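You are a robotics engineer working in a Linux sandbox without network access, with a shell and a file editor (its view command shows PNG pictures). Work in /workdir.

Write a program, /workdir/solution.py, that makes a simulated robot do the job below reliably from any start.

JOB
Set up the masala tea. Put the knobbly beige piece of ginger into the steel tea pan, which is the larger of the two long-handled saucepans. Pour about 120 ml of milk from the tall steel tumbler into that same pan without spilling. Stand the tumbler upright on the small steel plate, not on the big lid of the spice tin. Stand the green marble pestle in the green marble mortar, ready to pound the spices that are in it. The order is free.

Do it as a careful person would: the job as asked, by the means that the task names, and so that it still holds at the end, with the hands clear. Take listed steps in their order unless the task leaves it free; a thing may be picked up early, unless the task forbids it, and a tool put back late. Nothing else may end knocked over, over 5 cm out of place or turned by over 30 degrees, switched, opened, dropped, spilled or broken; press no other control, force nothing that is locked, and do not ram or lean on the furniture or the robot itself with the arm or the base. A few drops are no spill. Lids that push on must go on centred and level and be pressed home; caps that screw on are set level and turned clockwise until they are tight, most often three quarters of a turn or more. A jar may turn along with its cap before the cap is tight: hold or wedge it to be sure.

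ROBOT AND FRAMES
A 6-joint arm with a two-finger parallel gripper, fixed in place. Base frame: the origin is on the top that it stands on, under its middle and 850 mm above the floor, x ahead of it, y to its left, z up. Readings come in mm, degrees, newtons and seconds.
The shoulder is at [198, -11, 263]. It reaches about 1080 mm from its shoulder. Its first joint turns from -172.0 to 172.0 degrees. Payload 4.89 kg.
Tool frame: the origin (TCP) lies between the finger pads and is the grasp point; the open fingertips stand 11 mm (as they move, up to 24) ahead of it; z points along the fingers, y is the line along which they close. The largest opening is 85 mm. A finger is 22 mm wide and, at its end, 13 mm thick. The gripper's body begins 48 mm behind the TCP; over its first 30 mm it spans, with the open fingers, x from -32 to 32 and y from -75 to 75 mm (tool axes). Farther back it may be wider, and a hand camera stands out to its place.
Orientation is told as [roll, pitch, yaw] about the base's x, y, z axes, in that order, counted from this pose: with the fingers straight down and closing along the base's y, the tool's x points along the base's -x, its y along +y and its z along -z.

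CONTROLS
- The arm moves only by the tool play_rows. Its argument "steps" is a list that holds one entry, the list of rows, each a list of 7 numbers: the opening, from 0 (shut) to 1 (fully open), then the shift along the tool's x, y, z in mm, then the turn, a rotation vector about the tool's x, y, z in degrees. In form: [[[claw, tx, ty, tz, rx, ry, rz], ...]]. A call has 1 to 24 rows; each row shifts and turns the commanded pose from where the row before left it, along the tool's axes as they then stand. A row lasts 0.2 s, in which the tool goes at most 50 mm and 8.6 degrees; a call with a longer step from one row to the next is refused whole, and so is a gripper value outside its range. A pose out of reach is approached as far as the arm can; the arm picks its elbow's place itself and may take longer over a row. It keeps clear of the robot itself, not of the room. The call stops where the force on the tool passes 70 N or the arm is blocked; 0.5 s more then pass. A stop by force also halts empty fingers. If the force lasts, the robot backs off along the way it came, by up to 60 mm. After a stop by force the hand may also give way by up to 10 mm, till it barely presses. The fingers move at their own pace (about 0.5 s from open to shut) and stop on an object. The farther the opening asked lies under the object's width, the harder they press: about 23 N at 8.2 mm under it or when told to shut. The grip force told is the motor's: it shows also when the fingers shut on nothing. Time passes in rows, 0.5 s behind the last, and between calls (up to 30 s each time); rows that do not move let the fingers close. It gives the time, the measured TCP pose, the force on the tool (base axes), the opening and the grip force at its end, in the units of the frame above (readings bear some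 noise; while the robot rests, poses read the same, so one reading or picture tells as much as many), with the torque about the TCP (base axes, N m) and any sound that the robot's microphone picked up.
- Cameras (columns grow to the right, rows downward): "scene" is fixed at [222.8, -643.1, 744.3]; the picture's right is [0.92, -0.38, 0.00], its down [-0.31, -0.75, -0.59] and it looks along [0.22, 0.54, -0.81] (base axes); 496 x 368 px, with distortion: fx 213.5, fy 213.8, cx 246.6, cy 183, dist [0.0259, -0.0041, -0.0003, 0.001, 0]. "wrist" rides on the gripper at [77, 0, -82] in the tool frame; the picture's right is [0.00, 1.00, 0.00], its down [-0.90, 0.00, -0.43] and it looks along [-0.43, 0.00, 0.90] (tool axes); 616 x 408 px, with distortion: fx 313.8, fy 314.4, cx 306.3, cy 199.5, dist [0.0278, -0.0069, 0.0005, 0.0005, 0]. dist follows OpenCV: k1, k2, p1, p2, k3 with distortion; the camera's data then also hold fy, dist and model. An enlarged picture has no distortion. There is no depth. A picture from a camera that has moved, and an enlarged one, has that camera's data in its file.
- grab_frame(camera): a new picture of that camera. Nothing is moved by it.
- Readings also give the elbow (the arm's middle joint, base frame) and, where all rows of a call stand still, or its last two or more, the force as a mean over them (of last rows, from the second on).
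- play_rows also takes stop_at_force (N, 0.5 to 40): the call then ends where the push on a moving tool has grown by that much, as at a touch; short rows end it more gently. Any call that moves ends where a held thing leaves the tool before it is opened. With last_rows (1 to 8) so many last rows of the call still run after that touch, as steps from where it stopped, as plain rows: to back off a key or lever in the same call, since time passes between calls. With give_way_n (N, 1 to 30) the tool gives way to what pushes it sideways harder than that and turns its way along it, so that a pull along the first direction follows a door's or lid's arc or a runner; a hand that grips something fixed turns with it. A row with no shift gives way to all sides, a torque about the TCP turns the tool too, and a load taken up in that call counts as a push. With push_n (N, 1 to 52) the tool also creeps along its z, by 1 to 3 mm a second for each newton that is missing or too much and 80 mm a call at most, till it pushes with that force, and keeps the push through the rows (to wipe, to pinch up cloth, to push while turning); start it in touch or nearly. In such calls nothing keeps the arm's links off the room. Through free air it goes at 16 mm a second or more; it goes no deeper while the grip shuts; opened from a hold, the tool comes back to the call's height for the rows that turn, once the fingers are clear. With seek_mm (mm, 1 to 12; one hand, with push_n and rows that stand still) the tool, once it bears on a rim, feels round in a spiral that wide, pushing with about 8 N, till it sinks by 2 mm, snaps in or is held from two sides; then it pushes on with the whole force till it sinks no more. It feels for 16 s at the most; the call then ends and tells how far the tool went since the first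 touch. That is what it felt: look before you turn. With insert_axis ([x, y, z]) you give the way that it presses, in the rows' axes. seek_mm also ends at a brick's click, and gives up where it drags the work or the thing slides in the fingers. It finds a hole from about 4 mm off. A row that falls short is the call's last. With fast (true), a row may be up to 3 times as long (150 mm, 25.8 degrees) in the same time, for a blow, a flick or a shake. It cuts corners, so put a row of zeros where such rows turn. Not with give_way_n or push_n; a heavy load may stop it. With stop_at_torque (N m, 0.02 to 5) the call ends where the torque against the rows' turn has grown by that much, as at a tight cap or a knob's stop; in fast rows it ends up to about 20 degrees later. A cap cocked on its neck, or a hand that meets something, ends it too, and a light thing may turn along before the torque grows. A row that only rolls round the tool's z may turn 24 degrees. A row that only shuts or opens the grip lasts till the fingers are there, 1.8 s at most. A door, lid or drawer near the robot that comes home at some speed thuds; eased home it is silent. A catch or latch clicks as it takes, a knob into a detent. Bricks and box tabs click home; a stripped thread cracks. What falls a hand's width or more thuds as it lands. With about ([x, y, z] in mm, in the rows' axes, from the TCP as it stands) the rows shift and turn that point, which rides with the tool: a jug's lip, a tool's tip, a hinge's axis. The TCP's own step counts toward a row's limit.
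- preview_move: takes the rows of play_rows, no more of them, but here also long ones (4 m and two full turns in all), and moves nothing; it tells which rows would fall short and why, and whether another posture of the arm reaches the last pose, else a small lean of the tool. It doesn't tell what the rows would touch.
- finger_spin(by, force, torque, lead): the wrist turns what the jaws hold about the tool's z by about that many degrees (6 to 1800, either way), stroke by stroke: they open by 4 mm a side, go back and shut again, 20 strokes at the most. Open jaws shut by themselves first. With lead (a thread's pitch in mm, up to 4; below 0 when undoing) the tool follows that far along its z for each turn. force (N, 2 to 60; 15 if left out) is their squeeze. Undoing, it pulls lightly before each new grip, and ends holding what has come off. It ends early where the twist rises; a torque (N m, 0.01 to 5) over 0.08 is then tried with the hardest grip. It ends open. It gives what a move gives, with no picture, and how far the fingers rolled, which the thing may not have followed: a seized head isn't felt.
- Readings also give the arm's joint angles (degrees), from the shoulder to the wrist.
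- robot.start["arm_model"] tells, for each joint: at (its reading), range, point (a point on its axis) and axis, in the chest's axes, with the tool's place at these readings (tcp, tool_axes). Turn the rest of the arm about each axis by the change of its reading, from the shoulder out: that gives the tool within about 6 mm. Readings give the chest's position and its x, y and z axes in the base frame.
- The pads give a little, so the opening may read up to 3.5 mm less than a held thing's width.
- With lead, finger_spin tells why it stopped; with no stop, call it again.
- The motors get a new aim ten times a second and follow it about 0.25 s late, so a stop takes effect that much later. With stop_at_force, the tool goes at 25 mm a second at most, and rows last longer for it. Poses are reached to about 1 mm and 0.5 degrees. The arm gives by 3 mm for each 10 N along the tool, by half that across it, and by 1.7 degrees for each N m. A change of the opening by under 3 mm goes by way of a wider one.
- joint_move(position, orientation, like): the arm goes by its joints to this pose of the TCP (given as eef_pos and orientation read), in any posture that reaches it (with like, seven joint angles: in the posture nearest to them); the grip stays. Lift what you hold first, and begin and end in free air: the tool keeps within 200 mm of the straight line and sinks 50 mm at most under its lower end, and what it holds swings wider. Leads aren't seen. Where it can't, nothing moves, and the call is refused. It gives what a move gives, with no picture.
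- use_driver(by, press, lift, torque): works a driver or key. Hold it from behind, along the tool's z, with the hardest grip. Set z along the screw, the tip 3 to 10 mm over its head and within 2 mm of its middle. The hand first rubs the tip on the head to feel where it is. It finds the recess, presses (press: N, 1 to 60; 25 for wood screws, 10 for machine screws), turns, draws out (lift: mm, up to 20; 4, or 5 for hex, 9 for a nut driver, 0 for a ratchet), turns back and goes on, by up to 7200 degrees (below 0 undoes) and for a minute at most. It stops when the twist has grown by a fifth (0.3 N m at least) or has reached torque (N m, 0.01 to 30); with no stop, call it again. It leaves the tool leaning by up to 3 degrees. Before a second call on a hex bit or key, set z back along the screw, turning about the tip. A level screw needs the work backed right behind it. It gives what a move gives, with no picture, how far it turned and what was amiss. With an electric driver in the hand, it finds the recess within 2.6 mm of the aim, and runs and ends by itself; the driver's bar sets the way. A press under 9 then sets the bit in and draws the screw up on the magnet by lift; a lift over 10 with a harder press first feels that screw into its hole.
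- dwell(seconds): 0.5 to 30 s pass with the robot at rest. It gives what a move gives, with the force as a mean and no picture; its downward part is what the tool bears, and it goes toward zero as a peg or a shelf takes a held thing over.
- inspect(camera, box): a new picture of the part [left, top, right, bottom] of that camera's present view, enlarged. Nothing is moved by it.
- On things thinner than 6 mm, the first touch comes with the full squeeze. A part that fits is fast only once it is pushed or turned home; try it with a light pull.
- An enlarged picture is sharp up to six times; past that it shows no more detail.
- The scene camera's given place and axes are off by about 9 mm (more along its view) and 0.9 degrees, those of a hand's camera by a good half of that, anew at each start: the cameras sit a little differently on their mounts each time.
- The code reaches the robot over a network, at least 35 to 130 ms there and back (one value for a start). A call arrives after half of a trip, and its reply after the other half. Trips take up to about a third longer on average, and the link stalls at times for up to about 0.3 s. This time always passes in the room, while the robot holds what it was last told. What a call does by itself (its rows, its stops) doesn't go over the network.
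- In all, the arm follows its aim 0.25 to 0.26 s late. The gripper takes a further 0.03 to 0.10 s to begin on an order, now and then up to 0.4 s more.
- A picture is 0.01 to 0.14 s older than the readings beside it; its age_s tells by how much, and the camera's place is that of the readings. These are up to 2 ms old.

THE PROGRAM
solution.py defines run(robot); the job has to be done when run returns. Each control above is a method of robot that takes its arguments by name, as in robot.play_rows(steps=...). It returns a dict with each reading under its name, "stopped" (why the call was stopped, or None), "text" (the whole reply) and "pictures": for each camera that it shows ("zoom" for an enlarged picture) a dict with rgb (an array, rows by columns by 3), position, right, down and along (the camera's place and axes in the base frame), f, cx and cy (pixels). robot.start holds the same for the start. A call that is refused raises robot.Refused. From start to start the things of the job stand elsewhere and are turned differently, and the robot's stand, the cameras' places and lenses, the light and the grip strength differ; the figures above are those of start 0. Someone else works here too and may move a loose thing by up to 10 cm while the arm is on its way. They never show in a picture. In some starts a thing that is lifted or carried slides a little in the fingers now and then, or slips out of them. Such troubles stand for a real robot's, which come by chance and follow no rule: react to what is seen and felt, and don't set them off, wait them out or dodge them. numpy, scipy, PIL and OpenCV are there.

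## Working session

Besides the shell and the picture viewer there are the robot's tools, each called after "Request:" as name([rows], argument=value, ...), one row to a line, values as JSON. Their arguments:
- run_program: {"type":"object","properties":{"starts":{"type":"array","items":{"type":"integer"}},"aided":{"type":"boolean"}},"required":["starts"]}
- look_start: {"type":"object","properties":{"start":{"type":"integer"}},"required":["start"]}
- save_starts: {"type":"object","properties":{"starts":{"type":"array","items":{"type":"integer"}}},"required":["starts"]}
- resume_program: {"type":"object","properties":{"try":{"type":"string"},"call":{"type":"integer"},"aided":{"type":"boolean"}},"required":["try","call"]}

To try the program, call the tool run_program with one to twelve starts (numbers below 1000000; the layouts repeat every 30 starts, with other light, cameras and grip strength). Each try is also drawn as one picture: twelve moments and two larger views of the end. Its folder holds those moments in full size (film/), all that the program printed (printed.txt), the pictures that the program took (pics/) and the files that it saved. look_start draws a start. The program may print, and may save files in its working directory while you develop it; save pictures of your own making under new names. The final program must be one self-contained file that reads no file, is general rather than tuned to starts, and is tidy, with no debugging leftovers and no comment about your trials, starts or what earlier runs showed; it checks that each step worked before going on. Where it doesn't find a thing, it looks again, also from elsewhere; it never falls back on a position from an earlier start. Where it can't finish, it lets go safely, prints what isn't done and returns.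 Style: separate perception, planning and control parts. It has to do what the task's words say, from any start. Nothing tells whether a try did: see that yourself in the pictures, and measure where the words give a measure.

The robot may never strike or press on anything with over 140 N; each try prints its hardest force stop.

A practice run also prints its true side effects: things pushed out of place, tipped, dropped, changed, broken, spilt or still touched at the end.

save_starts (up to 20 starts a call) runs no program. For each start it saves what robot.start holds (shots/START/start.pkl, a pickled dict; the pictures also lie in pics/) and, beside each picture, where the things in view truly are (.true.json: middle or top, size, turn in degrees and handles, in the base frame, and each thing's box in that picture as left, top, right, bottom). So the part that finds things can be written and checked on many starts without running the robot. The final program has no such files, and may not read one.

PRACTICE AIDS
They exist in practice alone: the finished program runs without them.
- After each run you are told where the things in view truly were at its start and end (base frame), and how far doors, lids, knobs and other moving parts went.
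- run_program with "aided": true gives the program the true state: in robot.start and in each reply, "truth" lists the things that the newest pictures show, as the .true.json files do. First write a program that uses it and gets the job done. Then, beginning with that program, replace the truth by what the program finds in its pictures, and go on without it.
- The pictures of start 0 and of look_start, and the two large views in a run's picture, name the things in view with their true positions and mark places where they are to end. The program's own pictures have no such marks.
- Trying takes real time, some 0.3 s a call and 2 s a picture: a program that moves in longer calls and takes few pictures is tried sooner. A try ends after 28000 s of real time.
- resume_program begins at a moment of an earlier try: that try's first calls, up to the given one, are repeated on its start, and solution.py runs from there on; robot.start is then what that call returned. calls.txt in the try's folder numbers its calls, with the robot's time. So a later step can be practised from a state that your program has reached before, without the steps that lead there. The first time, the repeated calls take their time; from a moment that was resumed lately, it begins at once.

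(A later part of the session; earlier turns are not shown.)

```bash
cd /workdir && cat src/p4_job*
```

```text
# ======================================================================================
# The job
# ======================================================================================

Grip = namedtuple("Grip", "grasps opening least most release")  # widths: to enter, when held, to let go
GRIPS = {
    "ginger": Grip(ginger_grasps, 46.0, 10.0, 31.0, 36.0),
    "tumbler": Grip(tumbler_grasps, MAX_OPENING, 60.0, 80.0, MAX_OPENING),
    "pestle": Grip(pestle_grasps, 39.0, 22.0, 35.0, 44.0),
}
MILK_ENOUGH = MILK_ML - 7.0
MOST_SLIDE, MOST_SWING = 14.0, 5.0      # of the tumbler in the fingers, before it is taken anew
RUBBING_FORCE = 2.0
RUBBING_LINES = ((0, 0.0), (6, 0.0), (-6, 0.2), (3, 0.5), (-3, 1.0), (0, 20.0))     # offset, and the height allowed
ON_THE_FLOOR = MORTAR_FLOOR + 0.6
SURVEY_SHIFTS = (0.0, 20.0, -20.0, 40.0, 10.0, -10.0, 30.0)     # one for each attempt at a step


class Trouble(Exception):
    """A step cannot go on as planned."""


class NoWay(Trouble):
    """The arm has no clear way to where it is to go."""


class Cook:
    """Does the steps of the job, and checks each of them."""

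    def __init__(self, robot):
        self.robot, self.arm, self.kitchen = robot, Arm(robot), Kitchen()
        self.milk = MilkGauge()
        self.hold = self.taken_from = None
        self.bumps = []

    # ---------------------------------------------------------------- moving

    def room(self, *without):
        return Room(self.kitchen, without)

    def go(self, paths):
        """Travels to the beginning of the first of these paths that can be reached, and gives it."""
        shape = hand_shape(max(self.arm.width, self.arm.opening), self.hold)
        for path, route in ways_to(self.room(), self.arm.pose, paths, shape):
            if self.arm.reaches(np.vstack([route, path])):
                arrived = self.arm.follow(route, step=40.0 if self.hold is None else 26.0)
                self.check_grip()
                if not arrived:
                    raise Trouble("the arm was stopped on its way")
                return path
        raise NoWay("there is no clear way")

    def move(self, pose, step=16.0, **options):
        arrived = self.arm.line(pose, step, **options)
        self.check_grip()
        if not arrived:
            raise Trouble("the hand was stopped")

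    def touch_down(self, lowest, step=0.7):
        """Lowers the held thing till it touches, and gives the height of its foot; None if it never does."""
        pose = self.arm.pose
        drops = np.arange(0.0, self.foot()[2] - lowest, step) + step
        touched = not self.arm.play([shifted(pose, -drop * UP) for drop in drops], stop_at_force=2.0)
        self.check_grip()
        return self.foot()[2] if touched else None

    def foot(self):
        place, axes = self.arm.frame
        return place + axes @ self.hold.foot

    # ---------------------------------------------------------------- looking

    def view(self):
        self.arm.rest()
        self.check_grip()
        return self.kitchen.view(self.arm.picture(), self.arm.frame[1])

    def snap(self):
        """A picture at rest. A held tumbler has to show in it, not far from where it was gripped."""
        view = self.view()
        if self.hold is not None and self.hold.name == "tumbler":
            if not self.track_tumbler(view) or abs(tumbler_slide(self.hold)) > MOST_SLIDE:
                raise Trouble("the tumbler has slid in the fingers")
        return view

    def look(self, target, distance, yaw=None, slant=0.0, subject=None, earlier=()):
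        """A picture of the target, from the wished side or else from the nearest one that will do."""
        options = view_options(self.room(subject), target, distance, self.arm.pose[3] if yaw is None else yaw,
                               slant, self.hold, yaw is not None, [view.eye for view in earlier])
        self.go(rank(self.room(), options, hand_shape(self.arm.width, self.hold)))
        return self.snap()

    def find_worktop(self):
        """Looks down toward the marble things, or all round, till the worktop's edges are seen."""
        marble = find_marble(View(self.arm.picture("scene")))
        directions = [] if marble is None else [bearing(marble - SHOULDER)]
        views = []
        for direction in directions + [-40.0, -10.0, -70.0, 20.0]:
            target = at_height(SHOULDER, 0) + 480 * heading(direction)
            views += [self.look(target, 600, direction + side) for side in (180, 90)]
            self.kitchen.read_counter(views)
            if self.kitchen.counter is not None:
                return views
        raise Trouble("the worktop is not seen")

    def survey(self, aside):
        """Looks over the worktop from several sides, and finds all things anew."""
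        kitchen = self.kitchen
        self.open_hand()
        views = self.find_worktop() if kitchen.counter is None else []
        counter = kitchen.counter
        along, inward = bearing(counter.along), bearing(counter.inward)
        for u, v, distance, yaw, slant in ((510, 350, 560, along + 180, 0), (560, 90, 560, inward, 0),
                                           (900, 300, 560, along + 180, -18), (890, 270, 580, along + 35, 22)):
            with suppress(NoWay):
                views.append(self.look(counter.point(u + aside, counter.front + v), distance, yaw + aside, slant))
        if len(views) < 3:
            raise Trouble("the worktop cannot be looked over")
        kitchen.read_survey(views)

    def locate(self, name):
        """Sees the thing from near by, following it up if it is not where it was."""
        kitchen, views = self.kitchen, []
        if name not in kitchen.things:
            raise Trouble(f"the {name} is not seen")
        near = 240.0 if self.hold is None else 290.0
        for distance in (near, near + 130, near, near + 130, near):
            views.append(self.look(kitchen.place(name), distance, subject=name, earlier=views))
            if kitchen.confirm(views[-1], name):
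                return views[-1]
            kitchen.search(views[-2:], name)
        raise Trouble(f"the {name} is not seen")

    def arrive(self, name, plan, loads=None):
        """Goes to the beginning of a planned path, and gives the path once the thing is seen at its end.

        Paths on which the hand has touched something come last. If loads is a list, a weighing is added to it.
        """
        def bumped(path):
            return sum(np.abs(path - bump).max(1).min() < 4 for bump in self.bumps)

        for _ in range(4):
            planned = self.kitchen.place(name)
            path = self.go(sorted(plan(), key=bumped))
            if loads is not None:
                loads.append(self.arm.weigh())
            view = self.snap()
            if self.kitchen.confirm(view, name):
                return shifted(path, self.kitchen.place(name) - planned)
            self.kitchen.search([view], name)
            self.locate(name)
        raise Trouble(f"the {name} is not where it was")

    # ---------------------------------------------------------------- holding

    def check_grip(self):
        if self.hold is not None and not GRIPS[self.hold.name].least < self.arm.width < GRIPS[self.hold.name].most:
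            name, self.hold = self.hold.name, None
            raise Trouble(f"the {name} is not in the hand")

    def track_tumbler(self, view):
        """Takes from the picture how the tumbler sits in the fingers now; False if it does not show that."""
        hold, support = find_held_tumbler(view, self.arm.frame)
        if support > 0.6:
            self.hold = hold
        return support > 0.6

    def open_hand(self, opening=MAX_OPENING):
        if abs(self.arm.opening - opening) > 0.5:
            self.arm.grip(opening)

    def reach_in(self, first, last):
        """Goes the last stretch toward a thing, and back again if the hand touches anything."""
        self.move(first)
        if not self.arm.line(last, 5.0, stop_at_force=5.0):
            self.bumps.append(last)
            self.arm.line(first)
            raise Trouble("the hand touched something on its way in")
        self.arm.settle(last)

    def shove_free(self, name):
        """If no firm grasp has room, first brings the thing along the worktop to where one has."""
        kitchen, grip = self.kitchen, GRIPS[name]
        shape = hand_shape(grip.opening)

        def plan():
            return plan_shove(self.room(name), kitchen.counter, name, kitchen.things[name], shape)

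        if (kitchen.place(name)[2] > 20 or rank(self.room(name), grip.grasps(kitchen.things[name], True), shape,
                                                ROOM_TO_GRASP) or not plan()):
            return
        path = self.arrive(name, plan)
        first, down, end = path[[0, 4, -2]]
        if name == "ginger":
            self.open_hand(RAKE_OPENING)
        self.reach_in(first, down)
        if name == "pestle":
            self.arm.grip(grip.least, gently=True)
        self.arm.line(shifted(end, UP), 5.0, stop_at_force=12.0)
        if name == "pestle":
            self.arm.grip(grip.opening, gently=True)
        way = at_height(self.arm.pose - down, 0)
        self.move(shifted(first, way), 8.0)
        self.open_hand(grip.opening)
        centre, axis = kitchen.things[name]
        kitchen.things[name] = Piece(centre + way - (name == "ginger") * RAKE_RUN_UP * unit(way), axis)
        self.locate(name)

    def take(self, name, loads=None):
        """Grasps the thing and lifts it clear."""
        kitchen, grip = self.kitchen, GRIPS[name]
        if self.hold is not None:
            raise Trouble("the hand is not free")
        self.locate(name)
        self.open_hand(grip.opening)
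        if name != "tumbler":
            self.shove_free(name)
        shape = hand_shape(grip.opening)
        path = self.arrive(name, lambda: rank(self.room(name), grip.grasps(kitchen.things[name]), shape), loads)
        self.reach_in(path[0], path[-1])
        centre, axis = kitchen.things.pop(name)
        place, axes = self.arm.frame
        foot = centre - {"tumbler": RIMS["tumbler"].height, "pestle": PESTLE_HALF, "ginger": 0.0}[name] * axis
        self.arm.grip(grip.least, gently=True)
        self.arm.grip(0.0)
        self.hold, self.taken_from = Hold(name, axes.T @ (foot - place), axes.T @ axis), (foot, path)
        self.check_grip()
        self.move(shifted(path[-1], 25 * UP) if name == "tumbler" else path[0], 8.0)

    def let_go(self, way_out):
        """Opens gradually and backs out."""
        name, self.hold = self.hold.name, None
        self.arm.grip(GRIPS[name].release, gently=True)
        self.move(way_out, 10.0)

    def stand_tumbler(self, foot):
        """Stands the held tumbler with its foot at that point, unless it touches at another height."""
        path = self.go(rank(self.room(), stand_options(self.hold, foot, 45), hand_shape(MAX_OPENING)))
        above, below = (5, 8) if self.track_tumbler(self.view()) else (20, 40)
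        self.move(standing(self.hold, foot + (above + 11) * UP, path[0, 3]), 8.0, stop_at_force=3.0)
        height = self.touch_down(foot[2] - below, 1.1)
        if height is None or height > foot[2] + above:
            self.move(path[0])
            return False
        self.let_go(backed_off(self.arm.pose, 100))
        self.kitchen.things["tumbler"] = Piece(foot + RIMS["tumbler"].height * UP, UP)
        return True

    def put_back(self):
        """Puts the held thing down where it was taken from."""
        foot, path = self.taken_from
        if self.hold.name == "tumbler":
            if not self.stand_tumbler(foot):
                raise Trouble("the tumbler's place is not free")
        else:
            self.go([path])
            self.arm.line(path[-1], 4.0, stop_at_force=3.0)
            self.let_go(path[0])

    def recover(self):
        """After a trouble: sets down what is still held, and lifts the hand out of the way."""
        try:
            self.arm.rest()
            self.check_grip()
            if self.hold is not None:
                self.put_back()
        except (Trouble, self.robot.Refused):
            if self.hold is not None:
                self.set_down_here()
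        pose = self.arm.pose
        ways = [(0.0, [backed_off(pose, 70)]), (0.0, [shifted(pose, 70 * UP)])]
        for path in rank(self.room(), ways, hand_shape(self.arm.width))[:1]:
            self.arm.line(path[0], stop_at_force=10.0)

    def set_down_here(self):
        """The last resort: lowers the held thing onto what is under it, and opens."""
        if self.kitchen.counter.holds(self.foot(), 30):
            self.arm.line(shifted(self.arm.pose, -(self.foot()[2] + 3) * UP), 3.0, stop_at_force=3.0)
            name, self.hold = self.hold.name, None
            self.arm.grip(GRIPS[name].release, gently=True)

    # ---------------------------------------------------------------- the ginger

    def ginger_in_pan(self):
        views = []
        self.locate("pan")
        for _ in range(2):
            views.append(self.look(at_height(self.kitchen.place("pan"), PAN_FLOOR), 300, subject="pan", earlier=views))
            if self.kitchen.ginger_is_in_pan(views[-1]):
                return True
        return False

    def add_ginger(self):
        kitchen = self.kitchen
        if "ginger" not in kitchen.things and self.ginger_in_pan():
            return
        self.locate("pan")
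        self.take("ginger")
        path = self.arrive("pan", lambda: rank(self.room(), ginger_releases(kitchen.place("pan"), self.hold),
                                               hand_shape(GRIPS["ginger"].release, self.hold)))
        self.move(path[0])
        self.arm.line(path[-1], 5.0, stop_at_force=4.0)
        self.check_grip()
        self.let_go(path[0])
        self.open_hand()
        if not self.ginger_in_pan():
            raise Trouble("the ginger is not seen in the pan")

    # ---------------------------------------------------------------- the milk and the tumbler

    def tilt(self, spot, yaw, first, last):
        poses = [pour_pose(self.hold, spot, yaw, tilt) for tilt in np.linspace(first, last, 12)]
        self.move(poses[0])
        if not self.arm.follow(poses, 16.0, 4.0):
            raise Trouble("the hand was stopped")

    def pour_once(self, extra_tilt):
        """Pours about what is still missing, in one brisk tilt, and weighs what is left."""
        kitchen, arm, milk = self.kitchen, self.arm, self.milk
        most_tilt = pouring_tilt(milk.left, MILK_ML - milk.poured) + extra_tilt + 3
        path = self.arrive("pan", lambda: rank(self.room(), pour_options(self.hold, kitchen.place("pan"), most_tilt),
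                                               hand_shape(arm.width, self.hold)), milk.held)
        if milk.poured >= MILK_ENOUGH:
            return
        if abs(upright_pitch(self.hold) - self.taken_from[1][-1, 4]) > MOST_SWING:
            raise Trouble("the tumbler has swung in the fingers")
        brim, full_tilt = tilt_holding(milk.left), pouring_tilt(milk.left, MILK_ML - milk.poured) + extra_tilt
        spot, yaw = pour_spot(path, kitchen.place("pan")), path[0, 3]
        self.tilt(spot, yaw, CARRY_TILT, brim - 12)
        self.snap()
        self.move(pour_pose(self.hold, spot, yaw, brim - 8))
        tilts = np.concatenate([np.linspace(brim - 8, full_tilt, 15)[1:], np.full(5, full_tilt),
                                full_tilt - 7.0 * np.arange(1, 6)])
        milk.begin_pour()
        if not arm.play([pour_pose(self.hold, spot, yaw, tilt) for tilt in tilts]):
            raise Trouble("the hand was stopped while pouring")
        self.tilt(spot, yaw, tilts[-1], CARRY_TILT)
        arm.rest(2.0)
        self.move(path[0])
        milk.held.append(arm.weigh())
        if abs(milk.poured - MILK_ENOUGH) < 4:
            milk.held.append(arm.weigh())

    def pour_milk(self):
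        milk, extra_tilt = self.milk, 0.0
        self.take("tumbler", milk.empty)
        milk.held.append(self.arm.weigh())
        self.snap()
        for _ in range(5):
            before = milk.poured
            if before >= MILK_ENOUGH:
                return
            self.pour_once(extra_tilt)
            extra_tilt += 1.0 * (milk.poured - before < 4)
        if milk.poured < MILK_ENOUGH:
            raise Trouble("too little milk came out")

    def tumbler_on_plate(self):
        kitchen = self.kitchen
        self.locate("tumbler")
        if "plate" not in kitchen.things or apart(kitchen.place("tumbler"), kitchen.place("plate")) > 40:
            return False
        view = self.look(kitchen.place("tumbler"), 380, subject="tumbler")
        return kitchen.confirm(view, "plate") and apart(kitchen.place("tumbler"), kitchen.place("plate")) < 14

    def park_tumbler(self):
        if self.hold is None:
            if self.tumbler_on_plate():
                return
            self.locate("plate")
            self.take("tumbler")
        for _ in range(3):
            self.locate("plate")
            if self.stand_tumbler(at_height(self.kitchen.place("plate"), PLATE_FLOOR)):
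                break
        else:
            raise Trouble("the tumbler does not come down on the plate")
        if not self.tumbler_on_plate():
            raise Trouble("the tumbler is not seen on the plate")

    # ---------------------------------------------------------------- the pestle

    def pestle_stands(self):
        """Whether the pestle is upright in the mortar, as seen from two sides."""
        kitchen = self.kitchen
        views = [self.locate("mortar")]
        views.append(self.look(kitchen.place("mortar"), 260, self.arm.pose[3] + 80, 30.0, "mortar", views))
        pestle, misfit = find_pestle_in_mortar(views, kitchen.place("mortar"))
        if misfit < 0.16:
            kitchen.things["pestle"] = pestle
        return misfit < 0.16 and angle_between(pestle.axis, UP) < 15

    def rub(self, target, yaw):
        """Slides the pestle's head lightly over what is under it to the target; gives its height there."""
        arm, foot = self.arm, self.foot()
        points = np.linspace(foot, at_height(target, foot[2]), int(apart(foot, target) / 2) + 2)[1:]
        arm.take_aim(arm.aim[1])
        arm.play([standing(self.hold, point, yaw) for point in points], push_n=RUBBING_FORCE,
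                 insert_axis=(arm.frame[1].T @ -UP).tolist())
        arm.rest()
        arm.take_aim(arm.aim[1])
        self.check_grip()
        return self.foot()[2]

    def clear_floor(self, middle, yaw):
        """Sets the pestle down on the spices and edges them aside; gives its height, None if it misses.

        The strokes follow the fingers' closing line, in which the pestle cannot swing.
        """
        side = 14 * heading(yaw + 90)
        self.arm.line(standing(self.hold, middle + side + 14 * UP, yaw), 3.0, stop_at_force=3.0)
        if self.foot()[2] > MORTAR_FLOOR + 20 or self.touch_down(MORTAR_FLOOR - 5) is None:
            return None
        for end in (-side, side, -side):
            if self.rub(middle + end, yaw) < ON_THE_FLOOR:
                break
        return self.rub(middle, yaw)

    def bed_pestle(self):
        """Brings the held pestle down to the mortar's floor. False if it misses the mortar.

        A touch on the mortar's top first tells how far the pestle stands out of the hand.
        """
        mortar = self.kitchen.place("mortar")
        path = self.go(rank(self.room(), bed_options(self.hold, mortar), hand_shape(GRIPS["pestle"].release)))
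        yaw = path[0, 3]
        top = self.touch_down(mortar[2] - 18)
        if top is not None:
            self.hold = self.hold._replace(foot=self.hold.foot - (top - mortar[2]) * self.hold.axis)
            self.move(shifted(self.arm.pose, 12 * UP))
            self.move(standing(self.hold, mortar + 12 * UP, yaw))
            for ahead, slack in RUBBING_LINES:
                height = self.clear_floor(at_height(mortar, MORTAR_FLOOR) + ahead * heading(yaw), yaw)
                if height is None:
                    break
                if height < ON_THE_FLOOR + slack:
                    return True
                self.move(shifted(self.arm.pose, 8 * UP), 4.0)
        self.move(shifted(self.arm.pose, (mortar[2] + 30 - self.foot()[2]) * UP))
        return False

    def stand_pestle(self):
        kitchen = self.kitchen
        if "mortar" not in kitchen.things:
            raise Trouble("the mortar is not seen")
        if "pestle" not in kitchen.things or apart(kitchen.place("pestle"), kitchen.place("mortar")) < MORTAR_RADIUS:
            if self.pestle_stands():
                return
        self.take("pestle")
        for _ in range(3):
            self.locate("mortar")
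            if self.bed_pestle():
                break
        else:
            raise Trouble("the pestle does not come down in the mortar")
        self.let_go(backed_off(self.arm.pose, 100))
        kitchen.things["pestle"] = Piece(at_height(kitchen.place("mortar"), MORTAR_FLOOR + PESTLE_HALF), UP)
        self.open_hand()
        if not self.pestle_stands():
            raise Trouble("the pestle is not seen upright in the mortar")

    # ---------------------------------------------------------------- all steps

    def attempt(self, step):
        """Does the step, beginning afresh after each trouble. Gives the last trouble if it fails."""
        for aside in SURVEY_SHIFTS:
            try:
                if self.hold is None:
                    self.survey(aside)
                step()
                return None
            except (Trouble, self.robot.Refused) as error:
                trouble = str(error)
                self.recover()
        return trouble


def run(robot):
    cook = Cook(robot)
    steps = {
        "putting the ginger into the pan": cook.add_ginger,
        "pouring the milk": cook.pour_milk,
        "standing the tumbler on the plate": cook.park_tumbler,
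        "standing the pestle in the mortar": cook.stand_pestle,
    }
    for name, step in steps.items():
        trouble = cook.attempt(step)
        if trouble:
            print(f"Not done: {name}, as {trouble}.")
```

```bash
cd /workdir && cat src/p0_head.py src/p3_control.py dev/debug.py; ls runs | tail -30
```

```text
"""Set up the masala tea: ginger and milk into the pan, tumbler on the plate, pestle in the mortar.

Units are mm, degrees and newtons, in the robot's base frame (the worktop is z = 0).
A hand pose is [x, y, z, yaw, pitch], always with the fingers closing along a level line:
yaw is the compass direction of the hand camera's side, and pitch swings the fingers from
straight down toward that side (so the camera is on top when the pitch is positive).

Parts: geometry, perception, planning, control, and the job's steps.
"""
from collections import namedtuple
from contextlib import suppress
from itertools import product

import cv2
import numpy as np
from scipy import ndimage, optimize, signal
from scipy.spatial.transform import Rotation

# ======================================================================================
# Geometry: the shapes of the things, and frames
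# ======================================================================================

Rim = namedtuple("Rim", "radius height")
RIMS = {                                    # in the order in which they are searched for
    "mortar": Rim(38.2, 54.0),              # its inner edge
    "pan": Rim(75.5, 209.0),                # the large saucepan, standing on its burner
    "tin": Rim(105.0, 57.5),
    "tumbler": Rim(39.7, 104.5),
    "plate": Rim(58.6, 12.5),
    "cup": Rim(31.5, 30.5),
}
WORKTOP_DEPTH = 745.0
PAN_FLOOR = 127.0
PLATE_FLOOR = 4.0
MORTAR_RADIUS, MORTAR_TOP_RADIUS, MORTAR_FLOOR = 52.0, 45.0, 17.0
STOVE_HALF, STOVE_TOP = (299.0, 165.0), 85.0
STOVE_MIDDLE = (144.0, -11.0)               # from the pan's burner: along the worktop, and inward
STOVE_KNOBS = ((-17.0, -175.0), (253.0, -183.0))
TUMBLER_FOOT, TUMBLER_WEIGHT = 30.0, 0.84
TUMBLER_INSIDE = (29.2, 37.8, 103.0)        # radius at the bottom, radius at the lip, depth
GINGER_HEIGHT = 14.0
PESTLE_HALF, PESTLE_RADIUS = 50.5, 15.4
PESTLE_PROFILE = np.array([                 # (distance from the middle toward the knob, radius)
    (-50.5, 11.0), (-48.5, 14.7), (-40.0, 15.2), (-18.0, 15.4), (10.0, 14.8), (34.0, 12.8),
    (38.0, 13.2), (41.0, 15.0), (45.0, 15.0), (48.5, 11.5), (50.5, 5.0)])
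PESTLE_LEANING = (51.0, 15.8, 56.0)         # against the mortar's rim: its tilt, its middle's offset and height

MILK_ML = 120.0
MILK_N_PER_ML = 1.03e-3 * 9.81

UP = np.array([0.0, 0.0, 1.0])
FINGERS_DOWN = np.diag([-1.0, 1.0, -1.0])
CAMERA_IN_HAND = np.array([77.0, 0.0, -82.0])
CAMERA_TILT = 25.5
MAX_OPENING = 85.0


def sind(deg):
    return np.sin(np.radians(deg))


def cosd(deg):
    return np.cos(np.radians(deg))


def wrap(deg):
    return (deg + 180.0) % 360.0 - 180.0


def unit(v):
    return v / np.linalg.norm(v, axis=-1, keepdims=True)


def heading(deg):
    """The level unit vector(s) with this compass direction."""
    return np.stack([cosd(deg), sind(deg), np.zeros_like(deg, dtype=float)], -1)


def bearing(v):
    """The compass direction of a vector."""
    return np.degrees(np.arctan2(v[..., 1], v[..., 0]))


def at_height(point, z):
    return np.array([point[0], point[1], z], float)


def apart(a, b):
    """The level distance between two points."""
    return float(np.hypot(a[0] - b[0], a[1] - b[1]))


def angle_between(a, b):
    return float(np.degrees(np.arccos(np.clip(a @ b, -1, 1))))


def turn(rotvec):
    return Rotation.from_rotvec(rotvec, degrees=True).as_matrix()


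def make_pose(point, yaw, pitch):
    return np.array([*point, yaw, pitch], float)


def pose_axes(pose):
    """The tool's x, y and z axes, as columns, of one pose or of many."""
    side, pitch = heading(pose[..., 3]), pose[..., 4, None]
    x = side * cosd(pitch) + UP * sind(pitch)
    z = side * sind(pitch) - UP * cosd(pitch)
    return np.stack([x, np.cross(z, x), z], -1)


def shifted(pose, shift):
    return pose + [*shift, 0.0, 0.0]


def backed_off(pose, distance):
    """The pose drawn back along its fingers."""
    return shifted(pose, -distance * pose_axes(pose)[:, 2])


def pose_with(point_in_hand, target, yaw, pitch):
    """The pose that brings a point which rides with the hand to the target."""
    pose = make_pose(target, yaw, pitch)
    return shifted(pose, -pose_axes(pose) @ point_in_hand)


def circle(centre, axis, radius, count):
    """Points round a circle, and their outward directions."""
    a = unit(np.cross(axis, [1.0, 0.0, 0.0] if abs(axis[0]) < 0.8 else UP))
    angles = np.linspace(0, 360, count, endpoint=False)[:, None]
    outward = a * cosd(angles) + np.cross(axis, a) * sind(angles)
    return centre + radius * outward, outward


def fingertip(opening):
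    """How far the fingertips stand ahead of the tool's origin at this opening."""
    return np.sqrt(57.15 ** 2 - (opening / 2 - 5.2) ** 2) - 32.3


# ======================================================================================
# Control: rows for the arm, the grip, weighing and pictures
# ======================================================================================

MOST_ROWS = 24


class Arm:
    """Plays paths of hand poses, and keeps the latest readings."""

    def __init__(self, robot):
        self.robot = robot
        self.reading = robot.start
        self.opening = MAX_OPENING
        self.aim = self.frame

    @property
    def frame(self):
        """The tool's measured place and axes."""
        axes = Rotation.from_euler("xyz", self.reading["orientation"], degrees=True).as_matrix()
        return np.array(self.reading["eef_pos"], float), axes @ FINGERS_DOWN

    @property
    def pose(self):
        place, axes = self.frame
        yaw = bearing(axes[:, 1]) + 90
        return make_pose(place, yaw, np.degrees(np.arctan2(axes[:, 2] @ heading(yaw), -axes[2, 2])))

    @property
    def width(self):
        return self.reading["width"]

    def rows(self, poses):
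        """The commanded frames from the present one through these poses, and the rows between them."""
        aims = [self.aim] + [(pose[:3], pose_axes(pose)) for pose in poses]
        rows = [[self.opening / MAX_OPENING, *axes.T @ (new_place - place),
                 *Rotation.from_matrix(axes.T @ new_axes).as_rotvec(degrees=True)]
                for (place, axes), (new_place, new_axes) in zip(aims, aims[1:])]
        return aims, np.array(rows).tolist()

    def reaches(self, path):
        """Whether the robot's own preview finds nothing in the way of this path."""
        poses = path[np.linspace(0, len(path) - 1, min(len(path), MOST_ROWS)).round().astype(int)]
        return "would fall short" not in self.robot.preview_move(steps=[self.rows(poses)[1]])

    def play(self, poses, **options):
        """Plays one row for each pose; False if the arm stopped short of the last."""
        for first in range(0, len(poses), MOST_ROWS):
            aims, rows = self.rows(poses[first:first + MOST_ROWS])
            self.reading = self.robot.play_rows(steps=[rows], **options)
            self.aim, stopped = aims[-1], self.reading["stopped"]
            if stopped or self.miss(self.aim).max() > 2:
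                self.rest()
                distance, angle = self.miss(self.aim)
                self.take_aim(min(aims, key=lambda aim: self.miss(aim) @ [1, 3])[1])
                if stopped or distance > 20 or angle > 5:
                    return False
        return True

    def miss(self, aim):
        """How far the tool is from a frame: the distance and the angle."""
        place, axes = self.frame
        return np.array([np.linalg.norm(place - aim[0]), np.degrees(Rotation.from_matrix(axes.T @ aim[1]).magnitude())])

    def take_aim(self, axes):
        """Goes on from where the tool is; with these commanded axes, unless it is turned off them."""
        self.aim = self.frame[0], axes
        if self.miss(self.aim)[1] > 1.0:
            self.aim = self.frame

    def follow(self, path, step=36.0, angle=6.0, **options):
        """Follows a path of close poses, easing in and out, by at most step and angle a row."""
        path = np.array(path)
        path[:, 3] = np.unwrap(path[:, 3], period=360)
        change = np.diff(path, axis=0)
        joints = np.nan_to_num(np.abs(np.diff(solve_arm(path)[0], axis=0))).max(1)
        cost = np.max([np.linalg.norm(change[:, :3], axis=1) / step,
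                       np.linalg.norm(change[:, 3:], axis=1) / angle, joints / 10], 0)
        cost = np.concatenate([[0], np.cumsum(cost + 1e-9)])
        count = int(np.ceil(cost[-1] + 1.4))
        calls = -(-count // MOST_ROWS)
        pace = np.ones((calls, -(-count // calls) + (calls > 1)))[:, :MOST_ROWS]
        pace[:, [0, -1]] = 0.4
        marks = np.cumsum(pace) / pace.sum() * cost[-1]
        poses = np.column_stack([np.interp(marks, cost, column) for column in path.T])
        return all(self.play(part, **options) for part in np.split(poses, calls))

    def line(self, pose, step=16.0, angle=4.0, **options):
        return self.follow(straight(self.pose, pose), step, angle, **options)

    def settle(self, pose):
        """Comes to rest and takes out what is left of the error to a pose just moved to."""
        self.rest()
        if np.linalg.norm(self.frame[0] - pose[:3]) > 0.7:
            self.take_aim(self.aim[1])
            self.play([pose, pose])

    def rest(self, seconds=0.5):
        self.reading = self.robot.dwell(seconds=seconds)

    def grip(self, opening, gently=False):
        """Sets the opening, at once or in small steps."""
        count = max(int(abs(opening - self.width) / 3.3), 1) if gently else 1
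        steps = np.clip(np.linspace(self.width, opening, count + 1)[1:] / MAX_OPENING, 0, 1)
        self.opening = opening
        self.reading = self.robot.play_rows(steps=[[[step] + [0.0] * 6 for step in steps.tolist()]])

    def weigh(self):
        """The downward load on the tool, as a mean over a minute."""
        loads = []
        for _ in range(2):
            self.rest(30.0)
            loads.append(-self.reading["mean force"][2])
        return np.mean(loads)

    def picture(self, camera="wrist"):
        self.reading = {**self.reading, **self.robot.grab_frame(camera=camera)}
        return self.reading["pictures"][camera]



# ---- development only
import pickle as _pk, time as _time
np.set_printoptions(precision=1, suppress=True, linewidth=200)
_LOG=[];_S={'calls':0}
def _p(*a):
    with open('dbg.txt','a') as f: print(*a,file=f)
def _fmt(r):
    if isinstance(r,Hold): return f'hold foot{r.foot} up{upright_pitch(r):.1f}'
    if isinstance(r,Piece): return f'{r.centre} az{bearing(r.axis):.0f} el{np.degrees(np.arcsin(np.clip(r.axis[2],-1,1))):.0f}'
    if isinstance(r,tuple): return ' '.join(_fmt(x) for x in r)
    if isinstance(r,float): return f'{r:.2f}'
    return str(r)
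def _wrap(cls,name,show):
    f=getattr(cls,name) if isinstance(cls,type) else cls[name]
    def g(*a,**k):
        try: r=f(*a,**k)
        except Trouble as e:
            if not getattr(e,'told',0): e.told=1;_p(f'[{_S["calls"]}] TROUBLE in',name,e,_S['cook'].arm.pose,_S['cook'].arm.width,str(_S.get('stop'))[:150])
            raise
        t=show(a,r) if show else None
        if t: _p(f'[{_S["calls"]}]',name,t)
        return r
    setattr(cls,name,g) if isinstance(cls,type) else cls.__setitem__(name,g)
_wrap(Cook,'survey',lambda a,r:f"dir{bearing(a[0].kitchen.counter.along):.1f} {a[0].kitchen.counter[2]:.0f} h{bearing(a[0].kitchen.handle) if a[0].kitchen.handle is not None else 0:.0f} "+'; '.join(f'{k} {v.centre[:2]}'+(f' {bearing(v.axis):.0f}' if k=='pestle' else '') for k,v in a[0].kitchen.things.items()))
_wrap(Kitchen,'confirm',lambda a,r:f'{a[2]} {r} {_fmt(a[0].things[a[2]])} pic{len(_LOG)-1}')
for _n in('find_held_tumbler','find_pestle_in_mortar'): _wrap(globals(),_n,lambda a,r:_fmt(r)+f' pic{len(_LOG)-1} w{_S["cook"].arm.width}')
_wrap(Cook,'take',lambda a,r:f'{a[1]} {a[0].taken_from[1][-1]} w{a[0].arm.width} {_fmt(a[0].hold)}')
_wrap(Cook,'pour_once',lambda a,r:f'extra {a[1]:.1f} poured {a[0].milk.poured:.0f} left {a[0].milk.left:.0f}')
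_wrap(Cook,'touch_down',lambda a,r:f'{_fmt(r)} {a[0].foot()[:2]}')
for _n in('ginger_in_pan','tumbler_on_plate','pestle_stands','bed_pestle','stand_tumbler','rub'): _wrap(Cook,_n,lambda a,r:_fmt(r))
for _n in('snap','go','move','locate','arrive','check_grip','reach_in','shove_free','add_ginger','pour_milk','park_tumbler','stand_pestle'): _wrap(Cook,_n,None)
_wrap(Arm,'reaches',lambda a,r:None if r else f'NO {a[1][-1]}')
_wrap(Arm,'weigh',lambda a,r:f'{r/MILK_N_PER_ML:.1f} {a[0].pose[3:]}')
_wrap(globals(),'plan_shove',lambda a,r:f'{a[2]} {len(r)} '+(f'{r[0][4]} {r[0][-2]}' if r else ''))
_ta=Arm.take_aim
def _ta2(self,axes):
    if not self.reading.get('stopped') and not _S.get('last_stop') and (self.miss(self.aim)>[2.5,1]).any(): _p(f'[{_S["calls"]}] miss',self.miss(self.aim),self.pose)
    _ta(self,axes)
Arm.take_aim=_ta2
_snap=Cook.view
def _snap2(self):
    v=_snap(self);k=self.kitchen;_LOG.append(dict(pic=v.picture,frame=self.arm.frame,mount=k.mount.copy(),neutral=k.neutral,things={n:tuple(t) for n,t in k.things.items()},hold=self.hold and tuple(self.hold),call=_S['calls'],counter=k.counter and tuple(k.counter),burner=k.burner,handle=k.handle,width=self.arm.width));return v
Cook.view=_snap2
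_init=Cook.__init__
def _init2(self,robot): _init(self,robot);_S['cook']=self
Cook.__init__=_init2
class _Counted:
    def __init__(s,r): s.r=r;s.start=r.start;s.Refused=r.Refused
    def __getattr__(s,n):
        def f(**k):
            _S['calls']+=1
            try: o=getattr(s.r,n)(**k)
            except s.Refused as e: _p('REFUSED',n,e);raise
            if n=='dwell' and k['seconds']>20: _p('   dwell',np.array(o['mean force'])/MILK_N_PER_ML)
            if n=='play_rows': _S['last_stop']=o.get('stopped')
            if o.get('stopped'):
                _S['stop']=o['stopped']
                if 'stop_at_force' not in k: _p(f'[{_S["calls"]}] STOP',o['text'][:300])
            if n!='preview_move' and any(w in o['text'] for w in('thud','click','crack')): _p(f'[{_S["calls"]}] SOUND',o['text'][-160:])
            return o
        return f
_run=run
def run(robot):
    t=_time.process_time()
    try: _run(_Counted(robot))
    finally:
        _pk.dump(_LOG,open('log.pkl','wb'));print('calls',_S['calls'],'pics',len(_LOG),'cpu',round(_time.process_time()-t),'t',_S['cook'].arm.reading.get('t'))
013_start63
013_start64
013_start65
013_start66
013_start67
013_start68
013_start69
013_start70
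013_start71
013_start72
014_start69
015_start19
016_start92
016_start93
016_start94
016_start95
017_start92
017_start93
017_start94
018_start120
018_start121
018_start122
018_start123
018_start141
018_start148
019_start121
019_start122
019_start123
019_start141
020_start141
```

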